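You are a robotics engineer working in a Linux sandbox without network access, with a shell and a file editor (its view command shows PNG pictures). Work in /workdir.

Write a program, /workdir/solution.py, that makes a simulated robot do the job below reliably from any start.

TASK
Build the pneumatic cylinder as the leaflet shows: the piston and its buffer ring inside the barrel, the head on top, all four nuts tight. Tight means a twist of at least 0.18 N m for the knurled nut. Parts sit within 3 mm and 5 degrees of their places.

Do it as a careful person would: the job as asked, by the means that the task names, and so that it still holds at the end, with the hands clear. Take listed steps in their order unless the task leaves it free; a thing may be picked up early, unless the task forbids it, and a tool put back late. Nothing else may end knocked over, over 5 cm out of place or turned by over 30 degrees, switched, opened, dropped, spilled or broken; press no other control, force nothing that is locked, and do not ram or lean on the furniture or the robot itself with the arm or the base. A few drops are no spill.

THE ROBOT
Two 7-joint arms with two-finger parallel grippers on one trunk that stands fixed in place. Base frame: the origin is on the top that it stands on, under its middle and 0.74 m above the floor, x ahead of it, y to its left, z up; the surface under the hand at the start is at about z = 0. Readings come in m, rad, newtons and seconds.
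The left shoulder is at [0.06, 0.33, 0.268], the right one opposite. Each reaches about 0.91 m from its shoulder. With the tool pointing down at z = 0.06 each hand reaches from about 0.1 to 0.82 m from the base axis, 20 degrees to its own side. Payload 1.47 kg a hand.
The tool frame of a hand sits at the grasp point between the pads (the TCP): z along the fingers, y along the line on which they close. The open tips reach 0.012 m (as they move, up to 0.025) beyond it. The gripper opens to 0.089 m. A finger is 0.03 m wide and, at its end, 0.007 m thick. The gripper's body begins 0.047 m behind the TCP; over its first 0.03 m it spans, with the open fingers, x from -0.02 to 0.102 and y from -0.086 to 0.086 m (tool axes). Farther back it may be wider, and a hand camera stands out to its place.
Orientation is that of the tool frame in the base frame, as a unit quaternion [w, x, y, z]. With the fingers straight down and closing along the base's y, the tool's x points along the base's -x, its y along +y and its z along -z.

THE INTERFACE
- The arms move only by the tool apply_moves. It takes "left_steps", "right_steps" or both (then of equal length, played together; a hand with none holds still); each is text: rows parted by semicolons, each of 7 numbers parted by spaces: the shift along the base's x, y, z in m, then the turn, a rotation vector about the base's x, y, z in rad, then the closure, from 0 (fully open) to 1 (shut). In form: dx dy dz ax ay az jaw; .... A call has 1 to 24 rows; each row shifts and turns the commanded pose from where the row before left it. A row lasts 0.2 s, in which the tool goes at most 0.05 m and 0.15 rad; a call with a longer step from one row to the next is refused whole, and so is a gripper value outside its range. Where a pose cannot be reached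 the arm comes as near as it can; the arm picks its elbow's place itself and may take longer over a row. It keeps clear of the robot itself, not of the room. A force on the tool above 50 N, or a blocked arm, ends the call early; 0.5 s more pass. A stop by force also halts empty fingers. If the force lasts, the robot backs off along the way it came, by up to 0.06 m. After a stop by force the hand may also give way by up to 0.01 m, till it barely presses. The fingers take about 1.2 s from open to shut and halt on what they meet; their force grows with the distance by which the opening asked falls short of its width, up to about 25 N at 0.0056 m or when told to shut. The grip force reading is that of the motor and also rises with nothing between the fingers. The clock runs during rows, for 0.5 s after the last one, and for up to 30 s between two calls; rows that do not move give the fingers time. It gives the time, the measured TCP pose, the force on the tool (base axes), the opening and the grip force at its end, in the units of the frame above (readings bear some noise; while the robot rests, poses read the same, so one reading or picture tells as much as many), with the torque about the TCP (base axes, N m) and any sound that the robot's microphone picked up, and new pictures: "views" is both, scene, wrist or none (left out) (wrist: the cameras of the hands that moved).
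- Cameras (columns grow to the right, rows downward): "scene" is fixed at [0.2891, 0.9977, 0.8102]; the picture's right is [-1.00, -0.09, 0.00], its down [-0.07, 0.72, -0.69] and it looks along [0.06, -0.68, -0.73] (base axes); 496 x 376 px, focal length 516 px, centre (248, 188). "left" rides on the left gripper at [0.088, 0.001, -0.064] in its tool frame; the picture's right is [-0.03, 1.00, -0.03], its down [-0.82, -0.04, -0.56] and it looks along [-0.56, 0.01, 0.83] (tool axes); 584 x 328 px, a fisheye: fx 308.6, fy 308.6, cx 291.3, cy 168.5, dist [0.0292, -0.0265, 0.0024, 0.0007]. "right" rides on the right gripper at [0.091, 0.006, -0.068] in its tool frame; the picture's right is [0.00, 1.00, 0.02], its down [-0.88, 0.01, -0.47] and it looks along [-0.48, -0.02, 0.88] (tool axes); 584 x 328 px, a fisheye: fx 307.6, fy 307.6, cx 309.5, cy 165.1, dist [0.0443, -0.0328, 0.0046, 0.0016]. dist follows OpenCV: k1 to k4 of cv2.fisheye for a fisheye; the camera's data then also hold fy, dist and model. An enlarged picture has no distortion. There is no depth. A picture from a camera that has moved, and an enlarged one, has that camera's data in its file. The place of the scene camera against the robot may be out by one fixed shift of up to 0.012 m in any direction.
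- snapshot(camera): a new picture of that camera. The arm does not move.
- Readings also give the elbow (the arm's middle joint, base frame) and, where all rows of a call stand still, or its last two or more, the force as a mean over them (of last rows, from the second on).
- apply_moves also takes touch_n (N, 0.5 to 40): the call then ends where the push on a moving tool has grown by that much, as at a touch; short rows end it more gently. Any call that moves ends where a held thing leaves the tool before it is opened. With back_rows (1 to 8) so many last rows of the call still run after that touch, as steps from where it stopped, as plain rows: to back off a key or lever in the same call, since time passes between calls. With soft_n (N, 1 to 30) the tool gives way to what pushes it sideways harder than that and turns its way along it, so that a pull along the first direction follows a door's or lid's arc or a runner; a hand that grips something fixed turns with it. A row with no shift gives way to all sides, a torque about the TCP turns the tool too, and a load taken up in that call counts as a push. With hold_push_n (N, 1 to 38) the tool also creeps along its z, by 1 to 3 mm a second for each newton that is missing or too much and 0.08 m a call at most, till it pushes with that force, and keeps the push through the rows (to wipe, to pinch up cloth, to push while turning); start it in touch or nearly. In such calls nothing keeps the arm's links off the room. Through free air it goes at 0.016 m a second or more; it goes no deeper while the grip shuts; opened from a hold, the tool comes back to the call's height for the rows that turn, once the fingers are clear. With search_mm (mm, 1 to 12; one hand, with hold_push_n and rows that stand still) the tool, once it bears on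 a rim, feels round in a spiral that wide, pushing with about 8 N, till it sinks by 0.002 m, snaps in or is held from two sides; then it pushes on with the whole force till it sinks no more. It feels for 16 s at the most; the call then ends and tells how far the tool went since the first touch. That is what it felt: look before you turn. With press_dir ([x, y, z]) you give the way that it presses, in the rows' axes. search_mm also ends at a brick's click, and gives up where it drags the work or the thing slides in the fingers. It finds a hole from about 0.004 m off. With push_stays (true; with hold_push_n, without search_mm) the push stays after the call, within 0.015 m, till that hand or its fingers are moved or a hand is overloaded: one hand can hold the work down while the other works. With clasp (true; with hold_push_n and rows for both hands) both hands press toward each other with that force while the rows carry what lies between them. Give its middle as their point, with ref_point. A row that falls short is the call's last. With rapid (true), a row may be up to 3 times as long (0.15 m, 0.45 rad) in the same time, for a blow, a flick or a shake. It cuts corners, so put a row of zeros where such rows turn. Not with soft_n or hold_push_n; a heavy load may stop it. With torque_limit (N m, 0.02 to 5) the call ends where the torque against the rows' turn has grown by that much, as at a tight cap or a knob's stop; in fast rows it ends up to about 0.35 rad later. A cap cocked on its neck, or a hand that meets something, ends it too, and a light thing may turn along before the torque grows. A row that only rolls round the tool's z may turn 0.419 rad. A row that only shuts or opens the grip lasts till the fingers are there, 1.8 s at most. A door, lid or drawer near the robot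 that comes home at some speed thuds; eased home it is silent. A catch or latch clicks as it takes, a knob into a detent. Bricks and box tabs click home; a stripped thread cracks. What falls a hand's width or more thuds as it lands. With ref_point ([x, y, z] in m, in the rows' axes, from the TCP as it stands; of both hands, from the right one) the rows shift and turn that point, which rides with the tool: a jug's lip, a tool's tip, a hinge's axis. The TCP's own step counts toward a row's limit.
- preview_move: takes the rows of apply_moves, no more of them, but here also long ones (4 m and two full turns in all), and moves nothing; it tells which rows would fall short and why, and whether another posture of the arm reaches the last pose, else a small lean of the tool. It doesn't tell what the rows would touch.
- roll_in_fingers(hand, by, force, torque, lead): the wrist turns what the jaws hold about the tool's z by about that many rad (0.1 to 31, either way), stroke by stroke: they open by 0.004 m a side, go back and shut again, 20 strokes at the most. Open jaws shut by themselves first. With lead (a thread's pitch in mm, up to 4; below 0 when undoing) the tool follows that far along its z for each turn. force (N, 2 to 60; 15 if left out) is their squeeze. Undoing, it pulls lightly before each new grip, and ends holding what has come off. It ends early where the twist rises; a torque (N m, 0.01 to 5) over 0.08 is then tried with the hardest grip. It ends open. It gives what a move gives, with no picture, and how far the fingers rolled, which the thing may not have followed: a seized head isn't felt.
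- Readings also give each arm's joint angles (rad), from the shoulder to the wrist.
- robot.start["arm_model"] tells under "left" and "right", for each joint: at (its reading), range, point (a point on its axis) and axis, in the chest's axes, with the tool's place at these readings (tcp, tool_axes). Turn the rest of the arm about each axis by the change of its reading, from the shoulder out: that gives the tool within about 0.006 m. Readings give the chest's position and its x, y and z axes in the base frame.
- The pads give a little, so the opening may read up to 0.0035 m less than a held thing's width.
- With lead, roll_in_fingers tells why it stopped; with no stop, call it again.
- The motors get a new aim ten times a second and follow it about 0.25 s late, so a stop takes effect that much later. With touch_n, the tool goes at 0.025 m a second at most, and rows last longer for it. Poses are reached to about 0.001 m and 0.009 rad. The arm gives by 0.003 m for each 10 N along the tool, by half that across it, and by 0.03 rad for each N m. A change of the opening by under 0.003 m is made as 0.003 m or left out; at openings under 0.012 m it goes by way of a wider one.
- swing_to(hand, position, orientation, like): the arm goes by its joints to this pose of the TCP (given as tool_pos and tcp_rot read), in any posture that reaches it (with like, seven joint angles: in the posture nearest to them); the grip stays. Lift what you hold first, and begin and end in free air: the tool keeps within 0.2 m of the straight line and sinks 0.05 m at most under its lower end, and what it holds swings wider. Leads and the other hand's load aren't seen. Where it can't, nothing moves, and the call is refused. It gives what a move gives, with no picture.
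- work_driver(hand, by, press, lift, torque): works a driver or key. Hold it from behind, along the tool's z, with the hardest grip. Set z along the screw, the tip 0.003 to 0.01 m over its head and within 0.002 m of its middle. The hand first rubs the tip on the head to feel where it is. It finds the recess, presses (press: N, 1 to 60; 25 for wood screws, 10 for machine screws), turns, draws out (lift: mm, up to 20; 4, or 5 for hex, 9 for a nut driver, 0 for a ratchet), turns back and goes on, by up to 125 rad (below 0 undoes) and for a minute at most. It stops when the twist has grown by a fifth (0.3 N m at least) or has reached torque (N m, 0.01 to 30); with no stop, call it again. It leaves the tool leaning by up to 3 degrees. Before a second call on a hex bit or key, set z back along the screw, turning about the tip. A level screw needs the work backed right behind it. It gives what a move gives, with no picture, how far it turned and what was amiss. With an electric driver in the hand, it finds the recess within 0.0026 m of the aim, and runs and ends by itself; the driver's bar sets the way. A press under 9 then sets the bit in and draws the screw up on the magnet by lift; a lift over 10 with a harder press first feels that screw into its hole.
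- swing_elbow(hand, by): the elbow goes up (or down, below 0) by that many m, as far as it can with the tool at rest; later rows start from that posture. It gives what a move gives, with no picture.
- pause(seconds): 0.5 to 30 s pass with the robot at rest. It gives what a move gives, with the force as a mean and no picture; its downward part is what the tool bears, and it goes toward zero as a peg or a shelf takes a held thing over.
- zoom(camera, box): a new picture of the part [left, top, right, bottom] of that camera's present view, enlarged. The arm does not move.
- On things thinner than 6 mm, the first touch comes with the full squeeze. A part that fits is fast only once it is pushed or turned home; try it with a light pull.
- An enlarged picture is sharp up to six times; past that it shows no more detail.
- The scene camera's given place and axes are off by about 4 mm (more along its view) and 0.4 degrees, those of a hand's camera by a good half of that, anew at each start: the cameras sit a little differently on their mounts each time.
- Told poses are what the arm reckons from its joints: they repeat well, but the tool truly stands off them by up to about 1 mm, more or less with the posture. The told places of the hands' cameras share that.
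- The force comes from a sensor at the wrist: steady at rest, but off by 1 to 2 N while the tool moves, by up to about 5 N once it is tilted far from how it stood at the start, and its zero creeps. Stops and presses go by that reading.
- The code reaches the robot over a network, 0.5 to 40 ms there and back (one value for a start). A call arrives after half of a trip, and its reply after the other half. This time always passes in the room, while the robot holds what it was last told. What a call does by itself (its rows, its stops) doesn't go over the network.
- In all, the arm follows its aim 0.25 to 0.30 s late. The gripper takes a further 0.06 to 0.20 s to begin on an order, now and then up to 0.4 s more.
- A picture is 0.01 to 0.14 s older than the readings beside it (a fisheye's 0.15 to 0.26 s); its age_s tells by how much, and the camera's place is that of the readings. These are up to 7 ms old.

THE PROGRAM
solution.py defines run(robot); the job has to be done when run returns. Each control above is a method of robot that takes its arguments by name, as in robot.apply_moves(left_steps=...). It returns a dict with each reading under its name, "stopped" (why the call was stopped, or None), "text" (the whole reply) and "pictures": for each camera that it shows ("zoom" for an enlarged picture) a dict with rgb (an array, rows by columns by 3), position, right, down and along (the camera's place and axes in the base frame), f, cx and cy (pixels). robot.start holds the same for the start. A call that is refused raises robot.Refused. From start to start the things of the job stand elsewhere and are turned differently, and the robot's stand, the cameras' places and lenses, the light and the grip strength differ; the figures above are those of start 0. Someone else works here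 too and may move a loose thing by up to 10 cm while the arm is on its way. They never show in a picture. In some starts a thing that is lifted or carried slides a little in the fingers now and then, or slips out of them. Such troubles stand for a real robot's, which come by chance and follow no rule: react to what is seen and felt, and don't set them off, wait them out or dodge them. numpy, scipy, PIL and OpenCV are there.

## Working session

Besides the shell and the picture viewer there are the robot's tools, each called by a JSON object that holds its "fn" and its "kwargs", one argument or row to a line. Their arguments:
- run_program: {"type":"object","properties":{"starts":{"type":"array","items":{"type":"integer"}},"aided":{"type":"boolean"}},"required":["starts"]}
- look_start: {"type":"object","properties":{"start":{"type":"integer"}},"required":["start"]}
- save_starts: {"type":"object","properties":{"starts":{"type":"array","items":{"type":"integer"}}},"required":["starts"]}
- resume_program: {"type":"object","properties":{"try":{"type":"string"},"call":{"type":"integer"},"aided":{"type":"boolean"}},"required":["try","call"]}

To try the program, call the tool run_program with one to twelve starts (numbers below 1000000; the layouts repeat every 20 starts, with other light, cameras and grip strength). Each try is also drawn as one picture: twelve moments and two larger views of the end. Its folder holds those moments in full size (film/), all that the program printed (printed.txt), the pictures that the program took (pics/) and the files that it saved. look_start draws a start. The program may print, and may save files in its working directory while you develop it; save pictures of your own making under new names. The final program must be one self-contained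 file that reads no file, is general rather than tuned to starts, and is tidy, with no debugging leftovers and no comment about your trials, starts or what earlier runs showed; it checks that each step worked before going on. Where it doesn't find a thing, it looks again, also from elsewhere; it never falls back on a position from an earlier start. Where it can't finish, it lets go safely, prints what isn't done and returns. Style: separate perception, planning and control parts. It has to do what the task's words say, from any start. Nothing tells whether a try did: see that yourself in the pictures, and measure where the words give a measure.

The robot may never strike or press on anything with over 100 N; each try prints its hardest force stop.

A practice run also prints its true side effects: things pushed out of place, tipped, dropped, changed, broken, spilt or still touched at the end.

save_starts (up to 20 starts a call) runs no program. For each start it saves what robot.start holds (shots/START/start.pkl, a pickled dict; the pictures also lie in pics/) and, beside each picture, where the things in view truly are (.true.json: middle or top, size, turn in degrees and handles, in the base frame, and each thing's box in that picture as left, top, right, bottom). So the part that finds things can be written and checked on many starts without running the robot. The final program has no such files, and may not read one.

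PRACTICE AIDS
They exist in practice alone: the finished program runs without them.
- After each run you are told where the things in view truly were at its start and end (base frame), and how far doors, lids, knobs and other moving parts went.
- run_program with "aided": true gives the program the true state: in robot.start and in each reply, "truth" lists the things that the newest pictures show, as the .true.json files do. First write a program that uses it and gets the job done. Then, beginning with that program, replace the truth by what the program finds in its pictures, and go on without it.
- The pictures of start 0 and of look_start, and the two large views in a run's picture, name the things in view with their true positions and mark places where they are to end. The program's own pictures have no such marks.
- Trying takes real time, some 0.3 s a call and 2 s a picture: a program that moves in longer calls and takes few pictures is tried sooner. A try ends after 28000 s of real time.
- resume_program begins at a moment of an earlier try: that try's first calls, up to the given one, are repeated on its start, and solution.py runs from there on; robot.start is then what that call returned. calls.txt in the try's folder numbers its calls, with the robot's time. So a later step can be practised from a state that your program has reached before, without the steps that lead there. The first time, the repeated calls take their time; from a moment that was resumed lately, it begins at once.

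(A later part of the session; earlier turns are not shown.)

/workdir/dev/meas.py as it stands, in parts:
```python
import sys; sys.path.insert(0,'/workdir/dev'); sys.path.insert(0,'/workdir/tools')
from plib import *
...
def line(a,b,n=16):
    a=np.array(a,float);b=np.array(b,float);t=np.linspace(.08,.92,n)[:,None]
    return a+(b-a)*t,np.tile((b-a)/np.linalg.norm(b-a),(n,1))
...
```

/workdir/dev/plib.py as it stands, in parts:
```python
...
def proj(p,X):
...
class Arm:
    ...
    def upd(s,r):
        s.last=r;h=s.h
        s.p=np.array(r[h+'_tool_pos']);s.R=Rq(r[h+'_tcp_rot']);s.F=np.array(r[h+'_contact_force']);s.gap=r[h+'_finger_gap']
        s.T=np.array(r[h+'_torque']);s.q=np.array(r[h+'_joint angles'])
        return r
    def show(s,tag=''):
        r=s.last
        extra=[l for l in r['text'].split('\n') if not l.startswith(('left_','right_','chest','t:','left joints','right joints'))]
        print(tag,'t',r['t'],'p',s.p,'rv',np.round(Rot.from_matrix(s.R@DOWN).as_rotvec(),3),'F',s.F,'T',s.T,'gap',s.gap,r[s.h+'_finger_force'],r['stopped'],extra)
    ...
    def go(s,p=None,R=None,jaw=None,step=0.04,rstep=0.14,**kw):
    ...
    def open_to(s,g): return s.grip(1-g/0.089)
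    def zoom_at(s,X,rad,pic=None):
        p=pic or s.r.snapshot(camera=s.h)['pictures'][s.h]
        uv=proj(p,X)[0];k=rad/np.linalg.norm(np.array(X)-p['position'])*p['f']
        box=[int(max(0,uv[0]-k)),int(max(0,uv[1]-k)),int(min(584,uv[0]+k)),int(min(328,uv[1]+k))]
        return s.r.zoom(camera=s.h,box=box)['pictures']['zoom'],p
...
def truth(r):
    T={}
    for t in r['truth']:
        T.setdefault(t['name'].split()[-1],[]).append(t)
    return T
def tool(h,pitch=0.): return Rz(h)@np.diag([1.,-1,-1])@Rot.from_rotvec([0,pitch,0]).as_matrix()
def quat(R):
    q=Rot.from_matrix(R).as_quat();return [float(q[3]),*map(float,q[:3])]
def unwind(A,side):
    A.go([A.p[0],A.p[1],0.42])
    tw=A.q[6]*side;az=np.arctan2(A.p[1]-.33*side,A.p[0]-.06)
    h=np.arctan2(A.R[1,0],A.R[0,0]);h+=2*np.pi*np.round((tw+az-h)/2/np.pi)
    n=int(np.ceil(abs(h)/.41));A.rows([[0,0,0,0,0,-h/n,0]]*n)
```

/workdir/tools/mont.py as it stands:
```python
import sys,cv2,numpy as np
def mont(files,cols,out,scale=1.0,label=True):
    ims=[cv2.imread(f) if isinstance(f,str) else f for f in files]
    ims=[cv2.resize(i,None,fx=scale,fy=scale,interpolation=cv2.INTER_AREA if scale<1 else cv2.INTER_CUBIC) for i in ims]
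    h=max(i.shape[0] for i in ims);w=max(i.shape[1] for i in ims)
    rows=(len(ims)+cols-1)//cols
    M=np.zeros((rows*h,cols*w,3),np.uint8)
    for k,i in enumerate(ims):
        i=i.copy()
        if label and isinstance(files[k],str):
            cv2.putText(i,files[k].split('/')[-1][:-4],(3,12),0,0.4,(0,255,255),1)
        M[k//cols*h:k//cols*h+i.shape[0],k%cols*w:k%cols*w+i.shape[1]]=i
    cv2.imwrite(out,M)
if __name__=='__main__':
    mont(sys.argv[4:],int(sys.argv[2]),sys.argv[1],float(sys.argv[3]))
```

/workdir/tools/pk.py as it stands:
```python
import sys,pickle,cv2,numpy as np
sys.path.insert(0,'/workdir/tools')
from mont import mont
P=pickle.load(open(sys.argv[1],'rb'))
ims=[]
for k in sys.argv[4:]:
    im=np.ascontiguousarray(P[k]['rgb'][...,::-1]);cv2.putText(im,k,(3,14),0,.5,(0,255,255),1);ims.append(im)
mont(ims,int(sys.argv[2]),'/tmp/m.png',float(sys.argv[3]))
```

View /tmp/m.png

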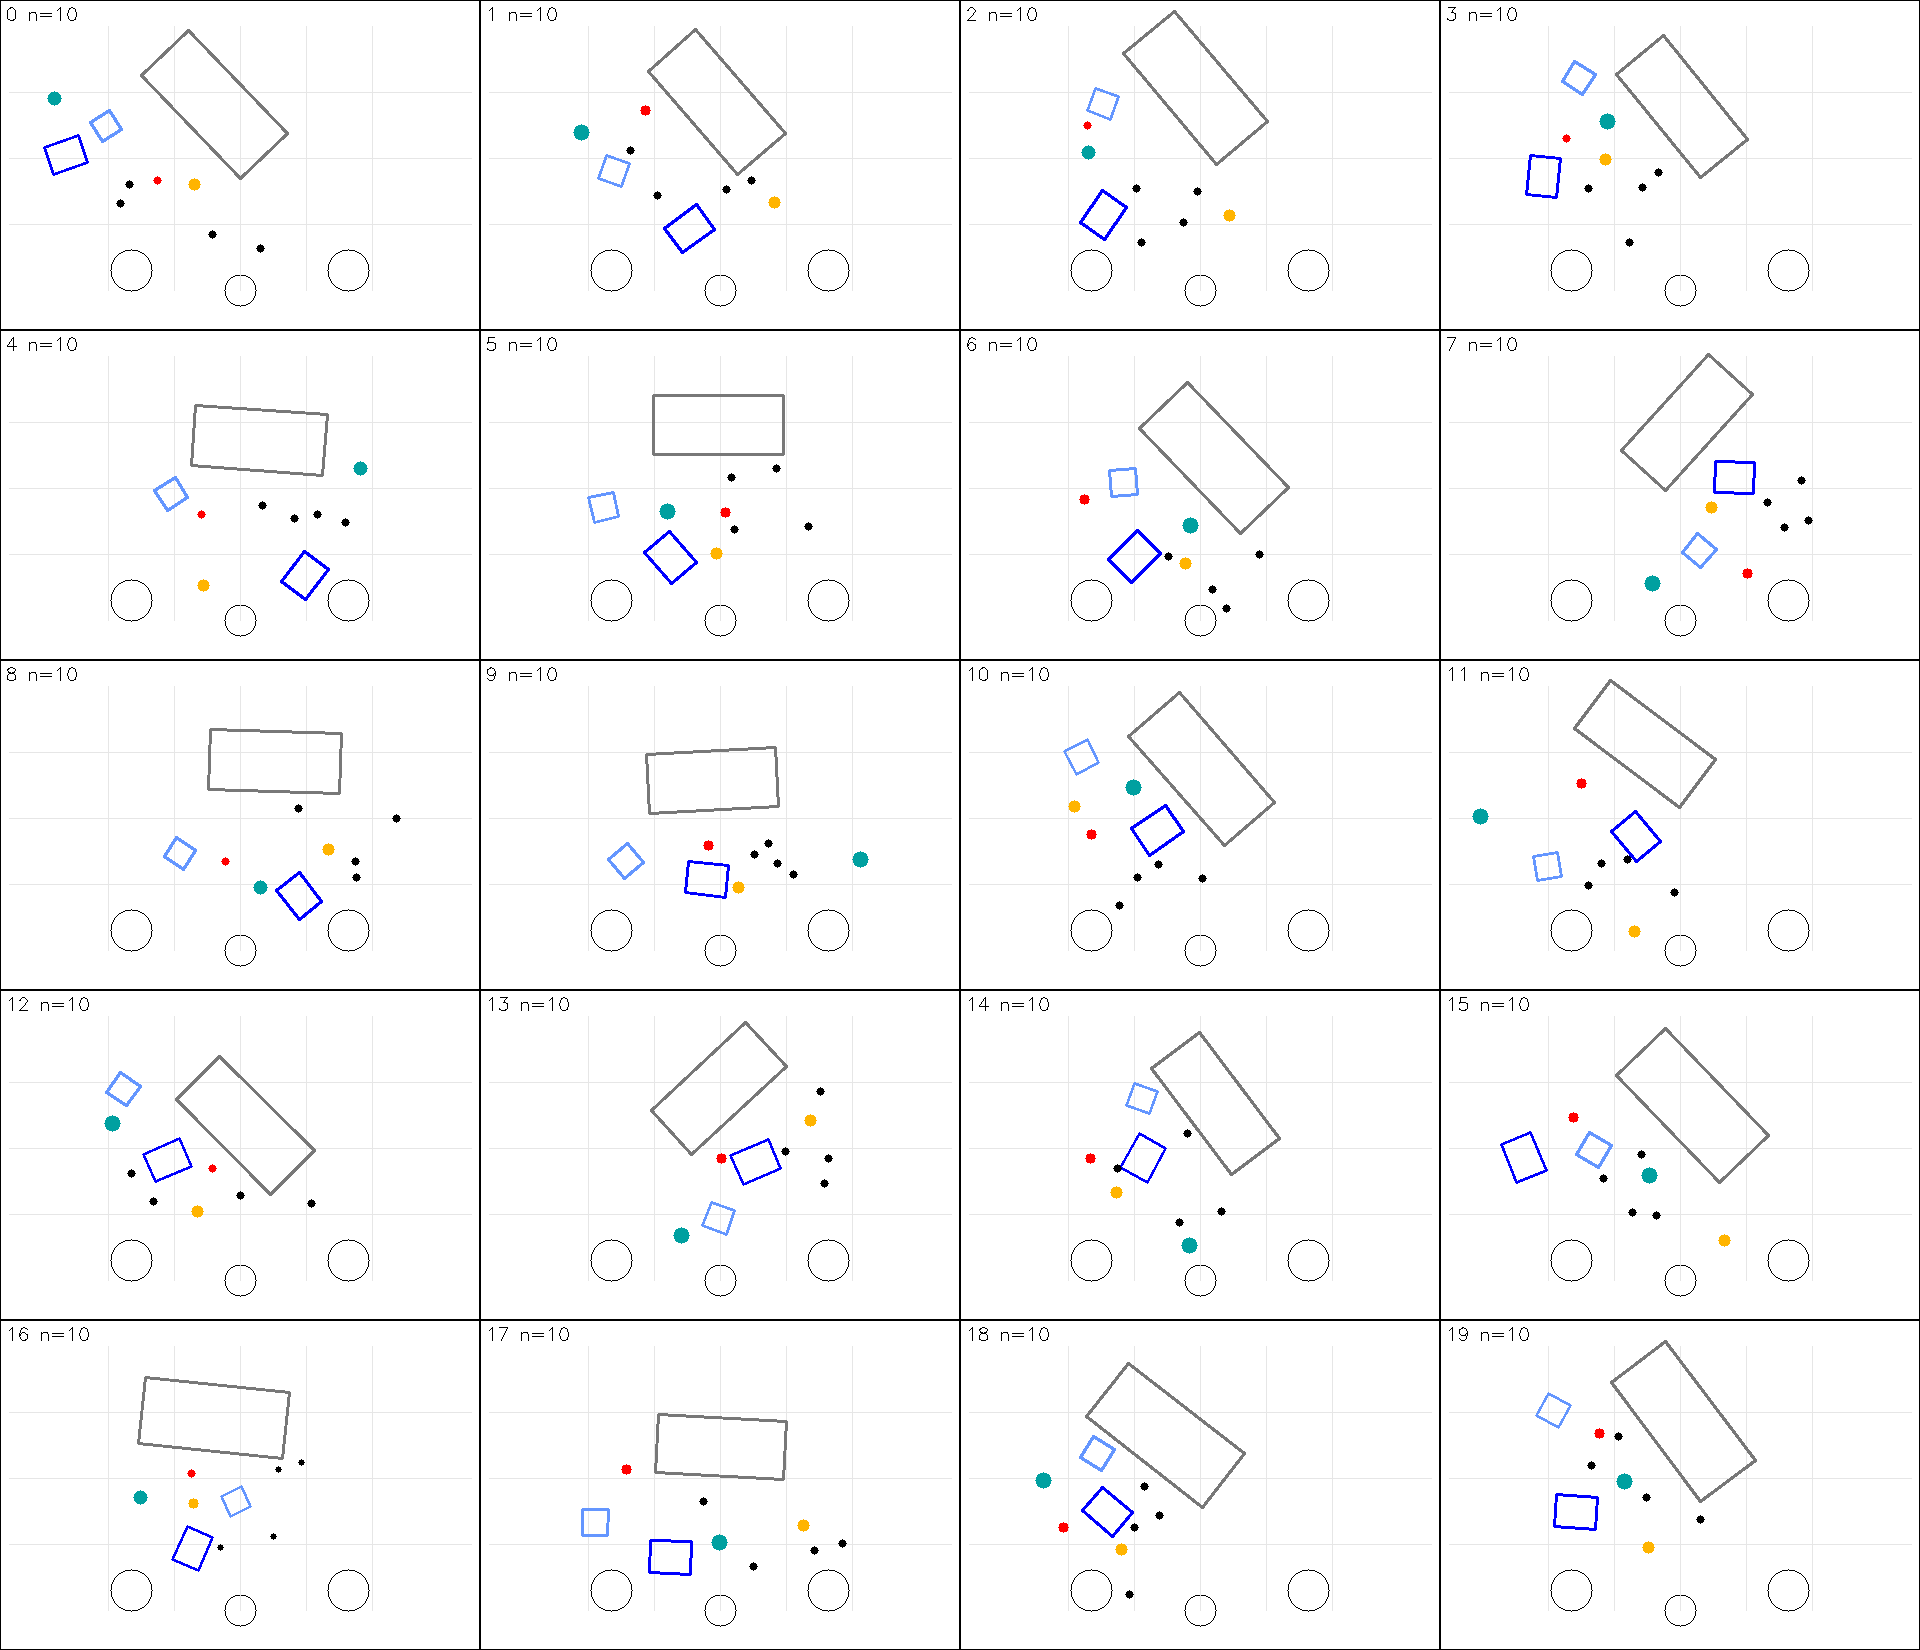

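```bash
cd /workdir && cat > dev/p7.py <<'E'
def prev(robot,**kw):
    r=robot.preview_move(**{k+'_steps':';'.join(' '.join('%.5f'%v for v in row) for row in rows) for k,rows in kw.items()})
    return r
def to(A,p,R,jaw=0.): return [*(np.array(p)-A.p),*Rot.from_matrix(R@A.R.T).as_rotvec(),jaw]
def run(robot):
    L=Arm(robot,'left');Rr=Arm(robot,'right');pics={}
    unwind(L,1);unwind(Rr,-1)
    Rr.go([0.3,-0.2,0.42],tool(0));L.go([0.3,0.35,0.42],tool(0))
    L.go([0.3,0.15,0.44],tool(-np.pi/2,0));L.go([0.3,0.12,0.42],tool(-np.pi/2,np.pi/2+0.3));L.show('L')
    Rr.go([0.3,-0.25,0.36],tool(0))
    for h in(0,np.pi/2):
        for g in(0.089,0.04,0.):
            Rr.go([0.3,-0.25,0.36],tool(h));Rr.open_to(g);r=robot.pause(seconds=0.5);Rr.upd(r);L.upd(r)
            z,p=L.zoom_at(Rr.p+[0,0,0.11],0.17)
            pics['hand_%d_%d'%(h*57.3,g*1000)]=dict(z,tp=Rr.p,tR=Rr.R,gap=Rr.gap,q=Rr.q)
            pics['full_%d'%(h*57.3)]=dict(p,tp=Rr.p,tR=Rr.R,gap=Rr.gap,q=Rr.q)
    Rr.go([0.3,-0.5,0.36],tool(0),jaw=0)
    L.go([0.3,0.12,0.42],tool(-np.pi/2,0.6));L.go([0.05,0.10,0.30],tool(-np.pi/2,0.5));L.show('L')
    L.upd(robot.pause(seconds=0.5));z,p=L.zoom_at([0,0,0.08],0.15);pics['stand0']=z;pics['stand0f']=p
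    L.go([0.3,0.12,0.3],tool(-np.pi/2,0.0));L.go([0.3,0.3,0.3],tool(0,0.0));L.go([0.25,0.0,0.2],tool(0,-0.5));L.show('L')
    L.upd(robot.pause(seconds=0.5));z,p=L.zoom_at([0,0,0.08],0.15);pics['stand1']=z;pics['stand1f']=p
    L.go([0.3,0.4,0.3],tool(0,0.0))
    pics['scene']=robot.snapshot(camera='scene')['pictures']['scene']
    Rr.go([0.25,-0.1,0.25],tool(1.0))
    t0=time.time()
    for p,h,pt in[((0,0,0.03),1.0,0),((0.035,-0.08,0.035),0,0),((0.035,-0.08,0.035),0,-0.4),((0.046,0.215,0.035),0,0),((0.046,0.215,0.035),0,-0.4),((0.046,0.215,0.035),-1.3,0),((0.046,0.215,0.035),-1.,-0.3),((0.136,-0.196,0.11),1.0,0)]:
        r=prev(robot,right=[to(Rr,np.array(p)+[0,0,.15],tool(h,pt),.55),[0,0,-.15,0,0,0,.55]])
        print(p,h,pt,r['text'])
    print(r.keys(),time.time()-t0,Rr.last['t'],robot.pause(seconds=0.5)['t'])
    pickle.dump(pics,open('pics.pkl','wb'))
E
cat dev/plib.py dev/p7.py > solution.py
```

```text
(no output)
```

{"fn": "run_program", "kwargs": {
  "starts": [0],
  "aided": true
}}

```text
start 0: the program ran to its end; ended at 66 s after 63 calls; force stops 0; side effects: none; picture: runs/013_start0/film.png
truly, at the start (base frame, m): cylinder base middle [0.409, 0.527, 0.052], turned 110.0 degrees; cylinder barrel middle [0.58, 0.563, 0.033], turned -157.0 degrees; piston middle [0.32, 0.137, 0.049], turned -151.0 degrees; buffer ring middle [0.331, 0.249, 0.006], turned 23.0 degrees; cylinder head middle [0.498, 0.405, 0.015], turned -58.0 degrees; knurled nut middle [0.32, 0.334, 0.012], turned -43.0 degrees; knurled nut middle [0.262, 0.362, 0.012], turned 73.0 degrees; knurled nut middle [0.167, 0.083, 0.012], turned -68.0 degrees; knurled nut middle [0.125, -0.062, 0.012], turned -69.0 degrees; cylinder leaflet middle [0.562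, 0.077, 0.137], turned -136.0 degrees
truly, at the end (base frame, m): cylinder base middle [0.409, 0.527, 0.052], turned 110.0 degrees; cylinder barrel middle [0.58, 0.563, 0.033], turned -157.0 degrees; piston middle [0.32, 0.137, 0.049], turned -151.0 degrees; buffer ring middle [0.331, 0.249, 0.006], turned 23.0 degrees; cylinder head middle [0.498, 0.405, 0.015], turned -58.0 degrees; knurled nut middle [0.32, 0.334, 0.012], turned -43.0 degrees; knurled nut middle [0.262, 0.362, 0.012], turned 73.0 degrees; knurled nut middle [0.167, 0.083, 0.012], turned -68.0 degrees; knurled nut middle [0.125, -0.062, 0.012], turned -69.0 degrees; cylinder leaflet middle [0.562, 0.077, 0.137], turned -136.0 degrees
L t 17.4 p [0.3015 0.1205 0.4197] rv [-1.431  1.431  1.054] F [-0.6  0.8  0.4] T [ 0.13 -0.07  0.15] gap 0.089 0.0 None []
L t 48.2 p [0.0494 0.1001 0.2991] rv [-0.388  0.392  1.54 ] F [-0.2 -0.2  0.5] T [ 0.05 -0.03  0.06] gap 0.089 0.1 None []
L t 57.3 p [0.2506 0.0006 0.2003] rv [ 0.782 -0.006  3.043] F [-0.1  0.4  0.2] T [-0.05 -0.04  0.05] gap 0.089 0.0 None []
(0, 0, 0.03) 1.0 0 right hand would fall short: row 1, 2 (row 1: the arm would meet the robot's body; short by 0.055 m and 0.0 rad; no clear posture reaches the last pose from here)
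(0.035, -0.08, 0.035) 0 0 right hand would fall short: row 2 (row 2: the arm would meet the robot's body; short by 0.039 m and 0.0 rad; no clear posture reaches the last pose from here)
(0.035, -0.08, 0.035) 0 -0.4 right hand would fall short: row 2 (row 2: the arm would meet the robot's body; short by 0.04 m and 0.0 rad; no clear posture reaches the last pose from here)
(0.046, 0.215, 0.035) 0 0 right hand would fall short: row 1, 2 (row 1: the arm would meet the other arm; short by 0.127 m and 0.332 rad; no clear posture reaches the last pose from here)
(0.046, 0.215, 0.035) 0 -0.4 right hand would fall short: row 1, 2 (row 1: the arm would meet the other arm; short by 0.128 m and 0.349 rad; no clear posture reaches the last pose from here)
(0.046, 0.215, 0.035) -1.3 0 right hand would fall short: row 1, 2 (row 1: the arm would meet the other arm; short by 0.112 m and 0.681 rad; no clear posture reaches the last pose from here; it does with the tool turned by [0.14, -0.506, 0.0] rad about the base axes)
(0.046, 0.215, 0.035) -1.0 -0.3 right hand would fall short: row 1, 2 (row 1: the arm would meet the other arm; short by 0.084 m and 0.436 rad; no clear posture reaches the last pose from here; it does with the tool turned by [0.14, -0.209, -0.07] rad about the base axes)
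(0.136, -0.196, 0.11) 1.0 0 every row is in reach
dict_keys(['stopped', 'text', 'every row is in reach', 'truth', 'pictures']) 2.272268056869507 64.7 65.9
```

```bash
cd /workdir && cat > /tmp/a.py <<'E'
import sys;sys.path.insert(0,'/workdir/dev')
from meas import *
P=pickle.load(open('runs/013_start0/pics.pkl','rb'))
print(P.keys())
ims=[]
for k in P:
    if k.startswith('hand'):
        p=P[k];ax=0 if k.startswith('hand_0') else 1
        u,v=np.meshgrid(np.arange(-150,150,.5),np.arange(-300,50,.5))
        X=np.zeros(u.shape+(3,));X[...,ax]=u*1e-3;X[...,2]=v*1e-3
        uv=proj(p,X.reshape(-1,3)@p['tR'].T+p['tp']).reshape(u.shape+(2,)).astype(np.float32)-.5
        im=cv2.remap(np.ascontiguousarray(p['rgb'][...,::-1]),uv,None,cv2.INTER_CUBIC)
        im=(255*(im/255.)**.6).astype(np.uint8)
        for a in range(-150,150,25):
            cv2.line(im,((a+150)*2,0),((a+150)*2,700),(0,255,0) if a==0 else (200,160,0),1);cv2.putText(im,str(a),((a+150)*2+2,695),0,.35,(0,0,255))
        for a in range(-300,50,25):
            cv2.line(im,(0,(a+300)*2),(600,(a+300)*2),(0,255,0) if a==0 else (200,160,0),1);cv2.putText(im,str(a),(2,(a+300)*2-2),0,.35,(0,0,255))
        cv2.putText(im,k+' j7=%.2f'%p['q'][6],(50,14),0,.5,(0,0,255));ims.append(im)
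mont(ims,3,'/tmp/m.png')
E
python3 /tmp/a.py; cp /tmp/m.png /tmp/m1.png; python3 tools/pk.py runs/013_start0/pics.pkl 3 1 stand0 stand1 scene stand0f stand1f full_0
```

```text
dict_keys(['hand_0_89', 'full_0', 'hand_0_40', 'hand_0_0', 'hand_90_89', 'full_90', 'hand_90_40', 'hand_90_0', 'stand0', 'stand0f', 'stand1', 'stand1f', 'scene'])
```

View /tmp/m1.png

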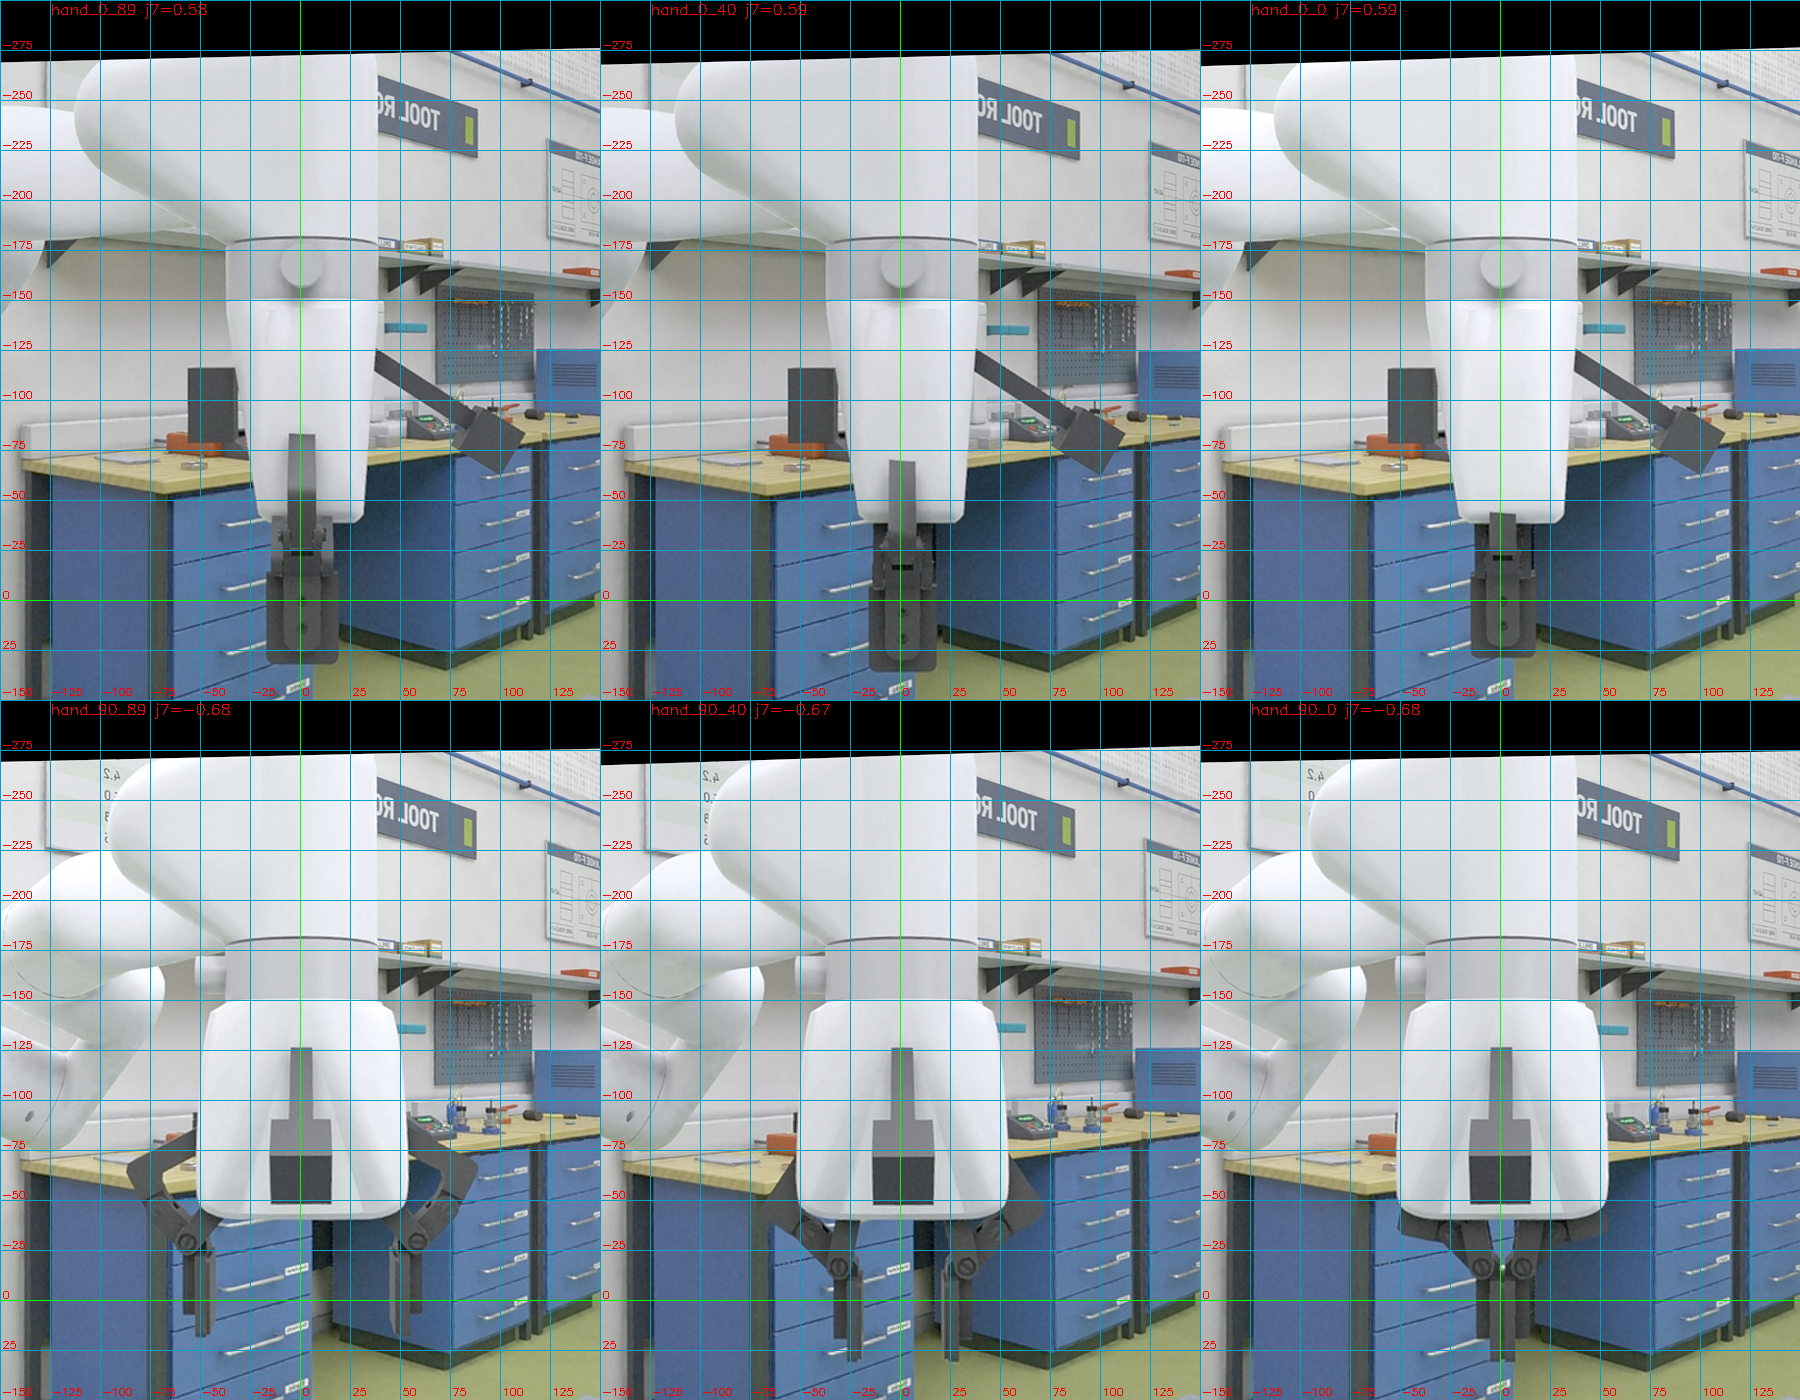

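View /tmp/m.png

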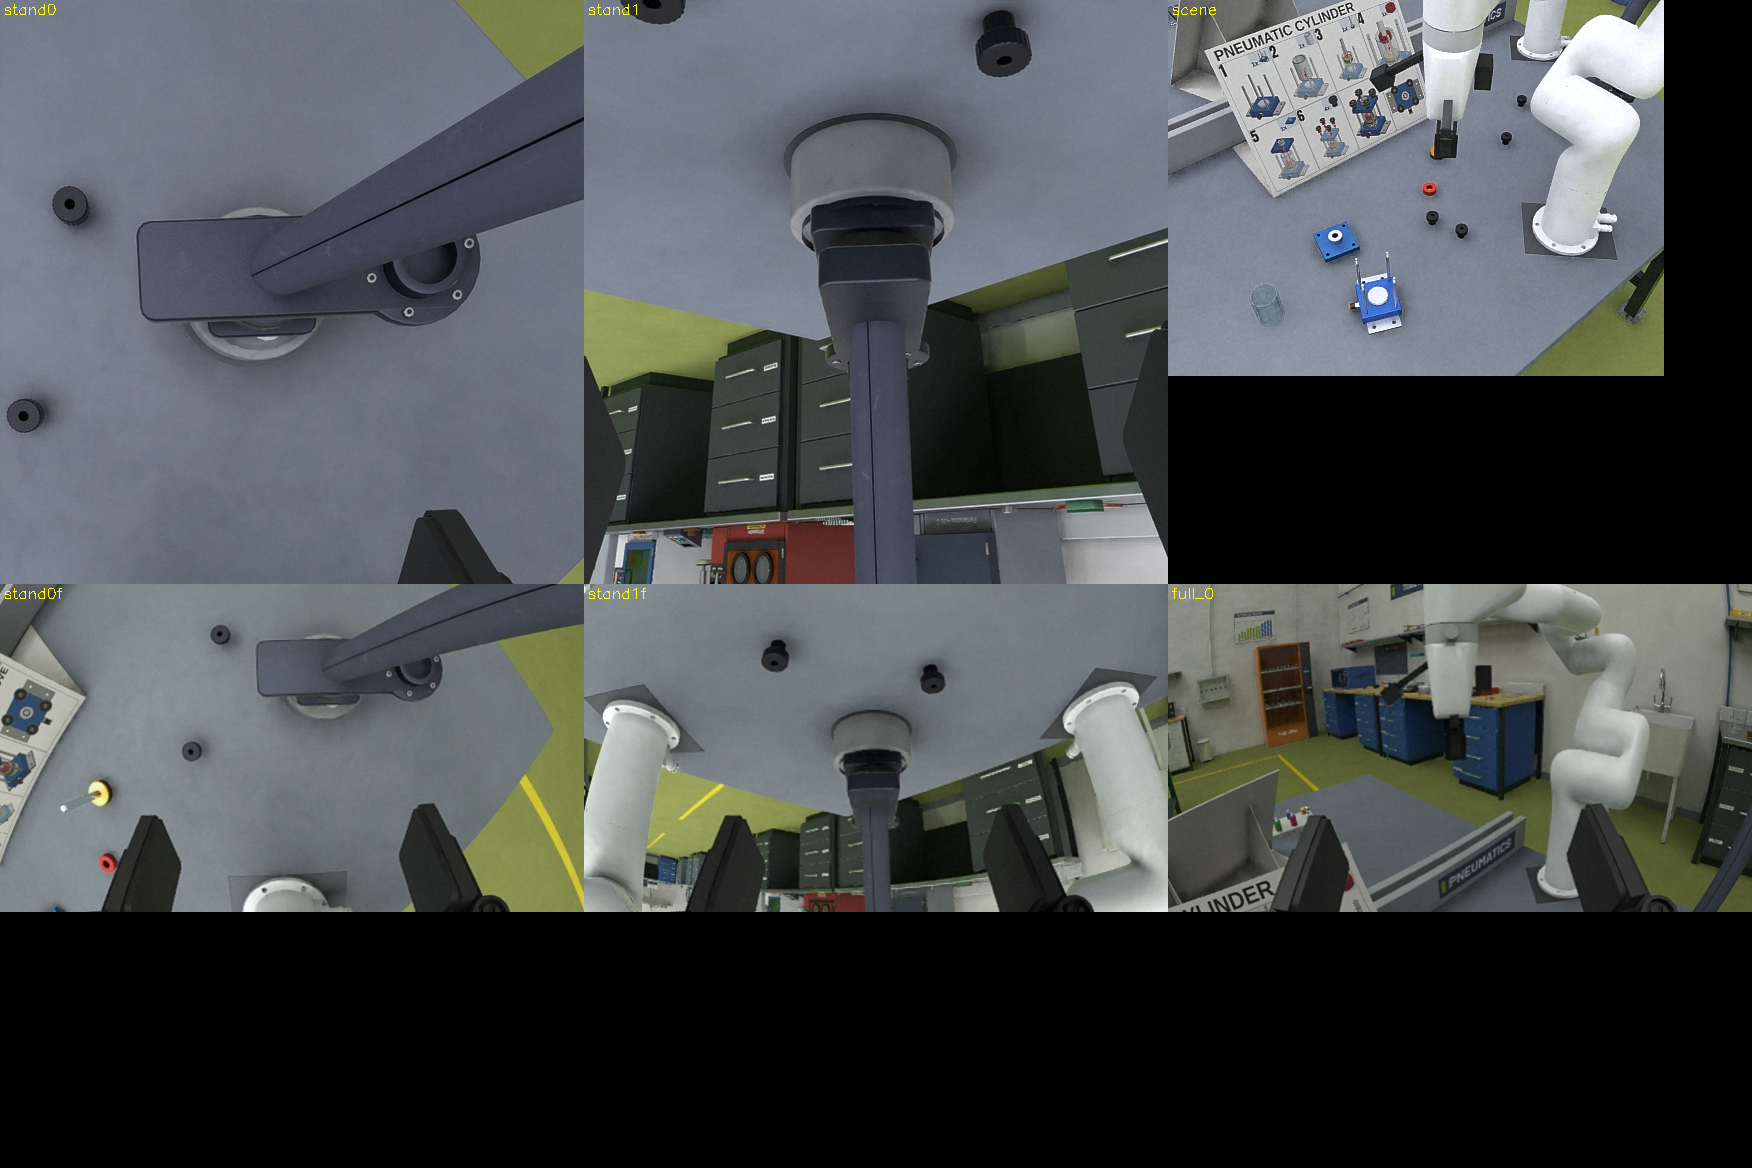

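```bash
cd /workdir && python3 tools/pk.py runs/005_start0/pics.pkl 5 0.66 base0 base4 barrel0 barrel2 head0 nut0 ring0 piston0 gap0.089 gap0.025; cp /tmp/m.png /tmp/m1.png; python3 tools/pk.py runs/006_start0/pics.pkl 4 0.8 barrel_hi piston_hi ring_hi head_hi nut_hi nut_lo headon nuton
```

```text
(no output)
```

View /tmp/m1.png

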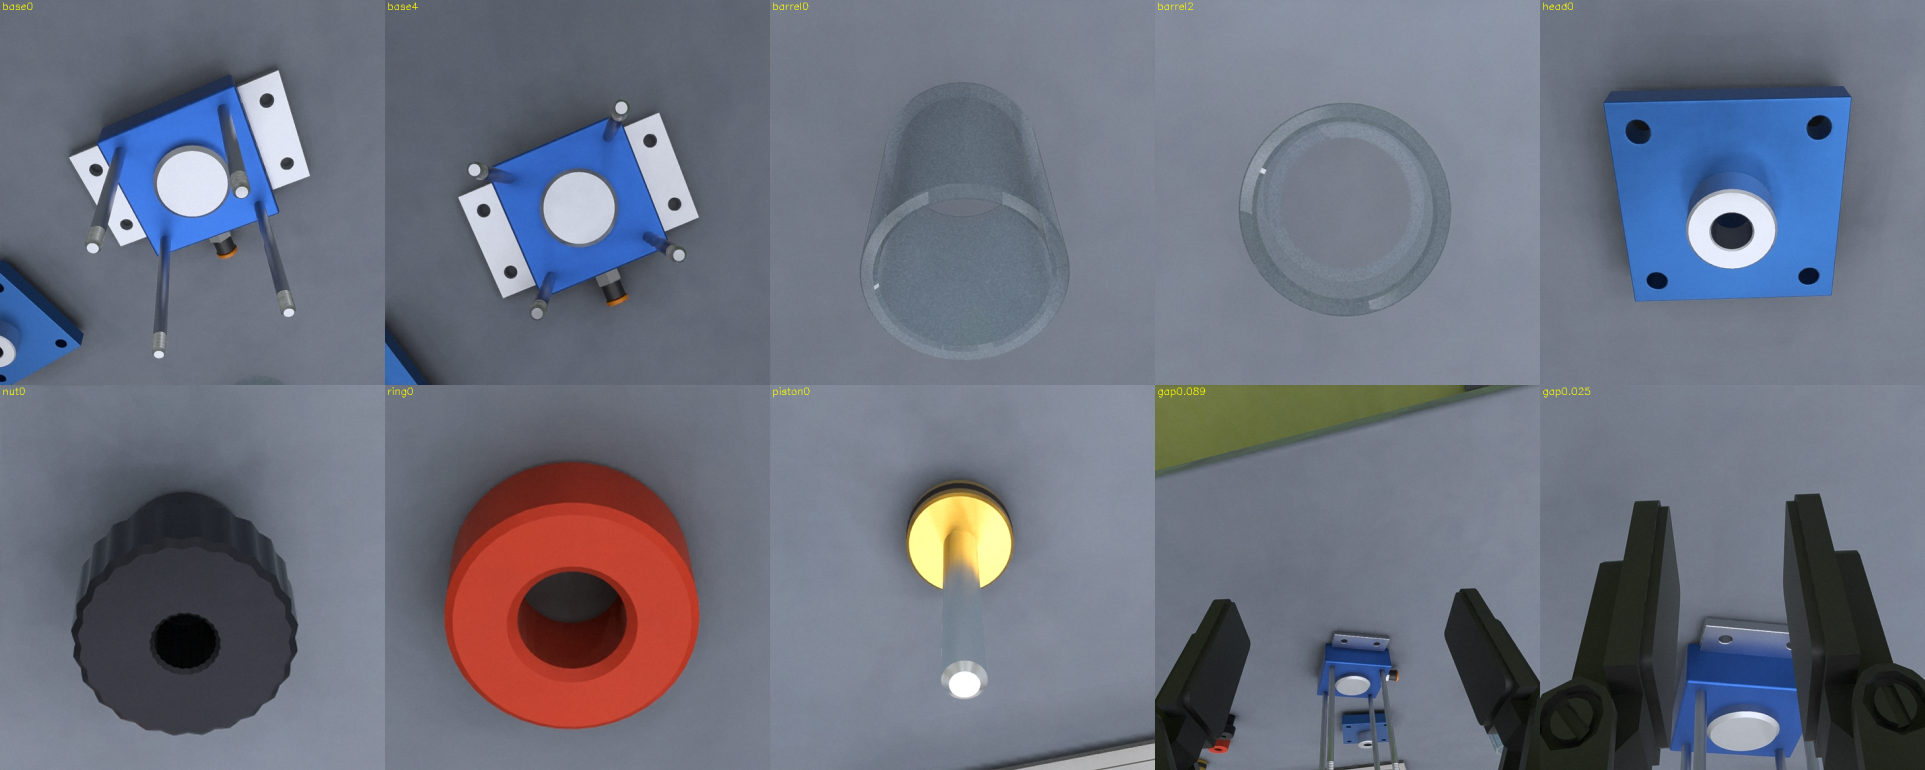

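View /tmp/m.png

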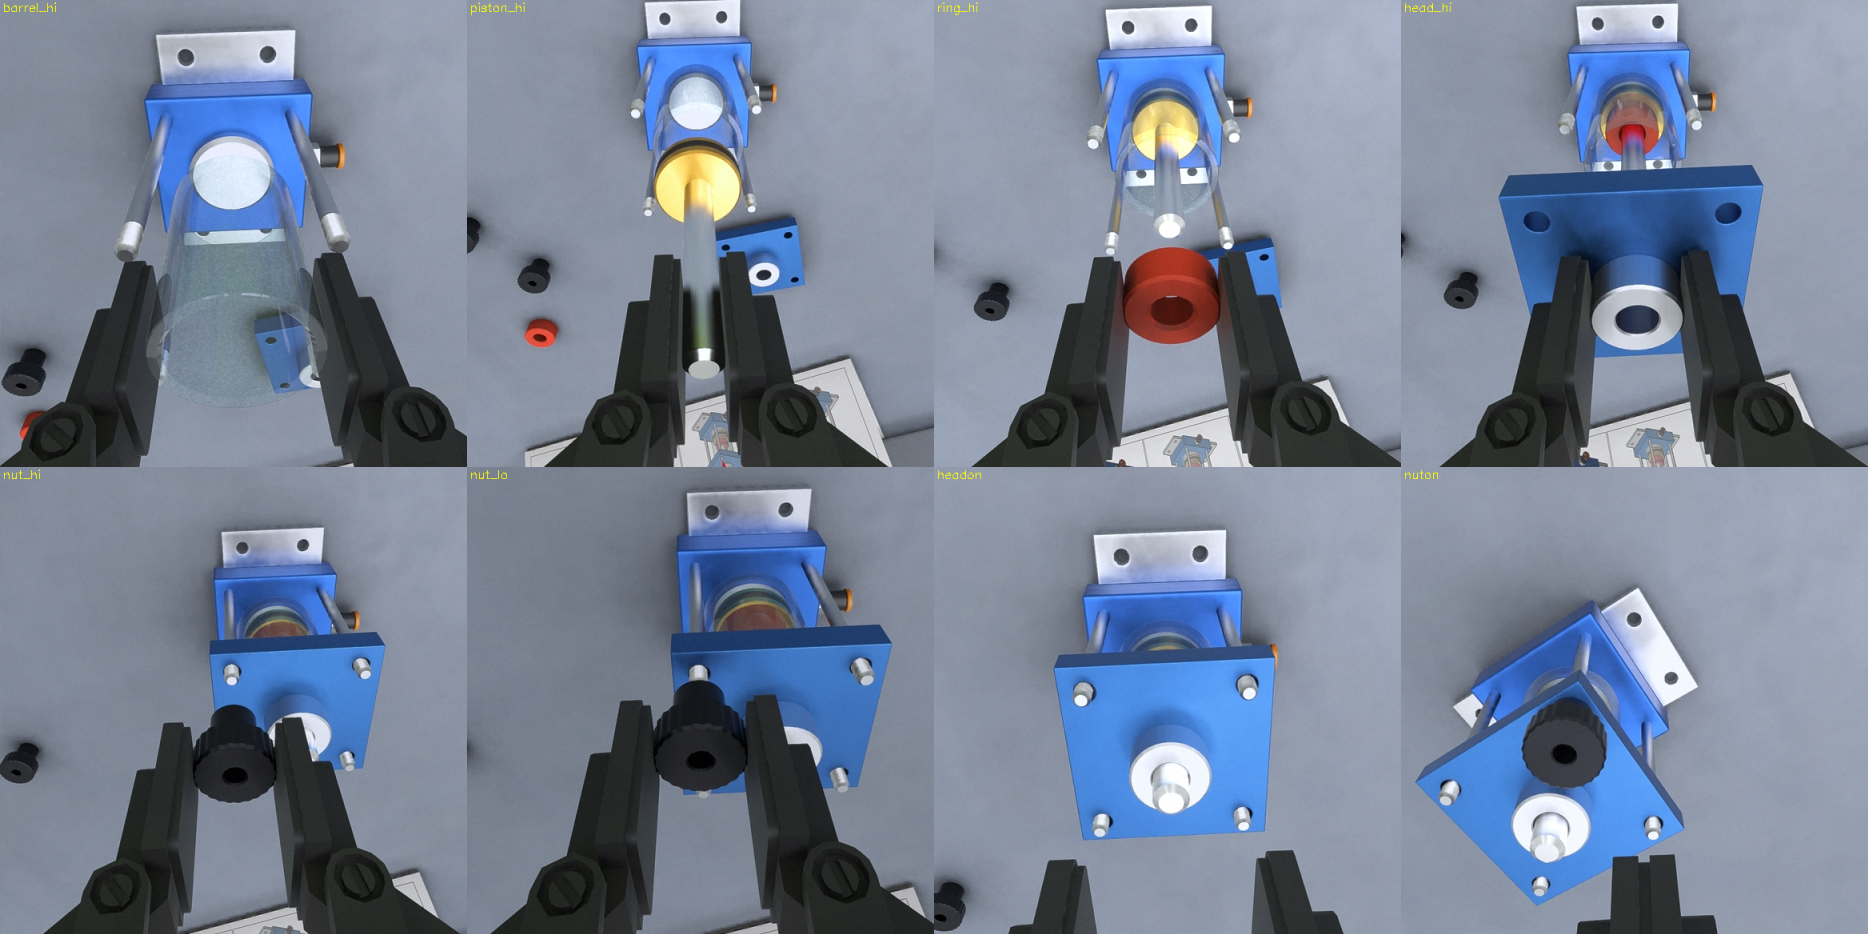

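```bash
cd /workdir && cat > dev/p8.py <<'E'
def run(robot):
    arms=[(Arm(robot,'left'),1),(Arm(robot,'right'),-1)];pics={};tr=list(robot.start['truth']);log=open('log.txt','w')
    def keep(n,A,p): pics[n]=dict(p,tp=A.p,tR=A.R,gap=A.gap,q=A.q,hand=A.h,both={B.h:(B.p,B.R,B.q) for B,_ in arms})
    def snap(A):
        r=robot.snapshot(camera=A.h)
        for t in r['truth']:
            if t not in tr: tr.append(t)
        return r['pictures'][A.h]
    for A,s in arms: unwind(A,s)
    for k,(p,h,pitch) in enumerate([((0.34,0.52,0.42),0,0.35),((0.42,0.22,0.42),0,0.5),((0.30,0.15,0.42),0,0.15)]):
        for A,s in arms[::1 if arms[0][0].p[1]>-arms[1][0].p[1] else -1]:
            A.go([p[0],p[1]*s,p[2]],tool(h*s,pitch));print(A.h,A.q,A.last[A.h+'_elbow'],A.last['stopped'],'reach' in A.last['text'],file=log)
        r=robot.pause(seconds=0.5)
        for A,s in arms:
            A.upd(r);pic=snap(A);keep('%s%d'%(A.h,k),A,pic)
            if k<2: keep('%sfingers%d'%(A.h,k),A,A.zoom_at(A.p,0.062,pic)[0])
    T=truth({'truth':tr});B=np.array(T['base'][0]['centre']);Lf=np.array(T['leaflet'][0]['centre'])
    if np.linalg.norm((B-Lf)[:2])>.3 and abs(B[1])<.2 and B[0]<.3:
        for A,s in arms: A.go([.3,.5*s,.4],tool(0))
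        for A,s in arms:
            az=np.arctan2(B[1]-.33*s,B[0]-.06)
            if np.hypot(B[1]-.33*s,B[0]-.06)<.2: continue
            A.go([.32,B[1],.35],tool(az));A.go([*B[:2],.3],tool(az))
            for i,(z,h,pt) in enumerate([(.3,0,0),(.3,-2.1,0),(.17,-2.1,0),(.17,0,0),(.17,2.1,0),(.3,2.1,0),(.2,0,.35),(.2,0,-.3),(.3,0,0)]):
                R=tool(az+h,pt)
                A.go(np.array([*B[:2],.06])-R[:,2]*(z-.06),R,rstep=.4 if np.allclose(R[:,2],A.R[:,2],atol=1e-9) else .14);A.upd(robot.pause(seconds=0.5))
                print(A.h,i,A.q,'reach' in A.last['text'],file=log)
                if i<8: keep('%sbase%d'%(A.h,i),A,A.zoom_at([*B[:2],.06],0.075)[0])
            A.go([.32,B[1],.4])
            t=A.last['t']
            try:
                A.upd(robot.swing_to(hand=A.h,position=[.3,.5*s,.4],orientation=quat(tool(0)),like=[-.6,0,0,1.2,0,1.2,0] if s>0 else [-.6,0,0,1.2,0,1.2,0]));print('swing',A.last['t']-t,A.last['text'],file=log)
            except robot.Refused as e:
                print('refused',e,file=log);A.go([.3,.5*s,.4],tool(0))
    pics['truth']=tr
    pickle.dump(pics,open('pics.pkl','wb'));log.close()
E
cat dev/plib.py dev/p8.py > solution.py; df -h /workdir | tail -1
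```

```text
/dev/vda        252G  1.8G   80G   3% /
```

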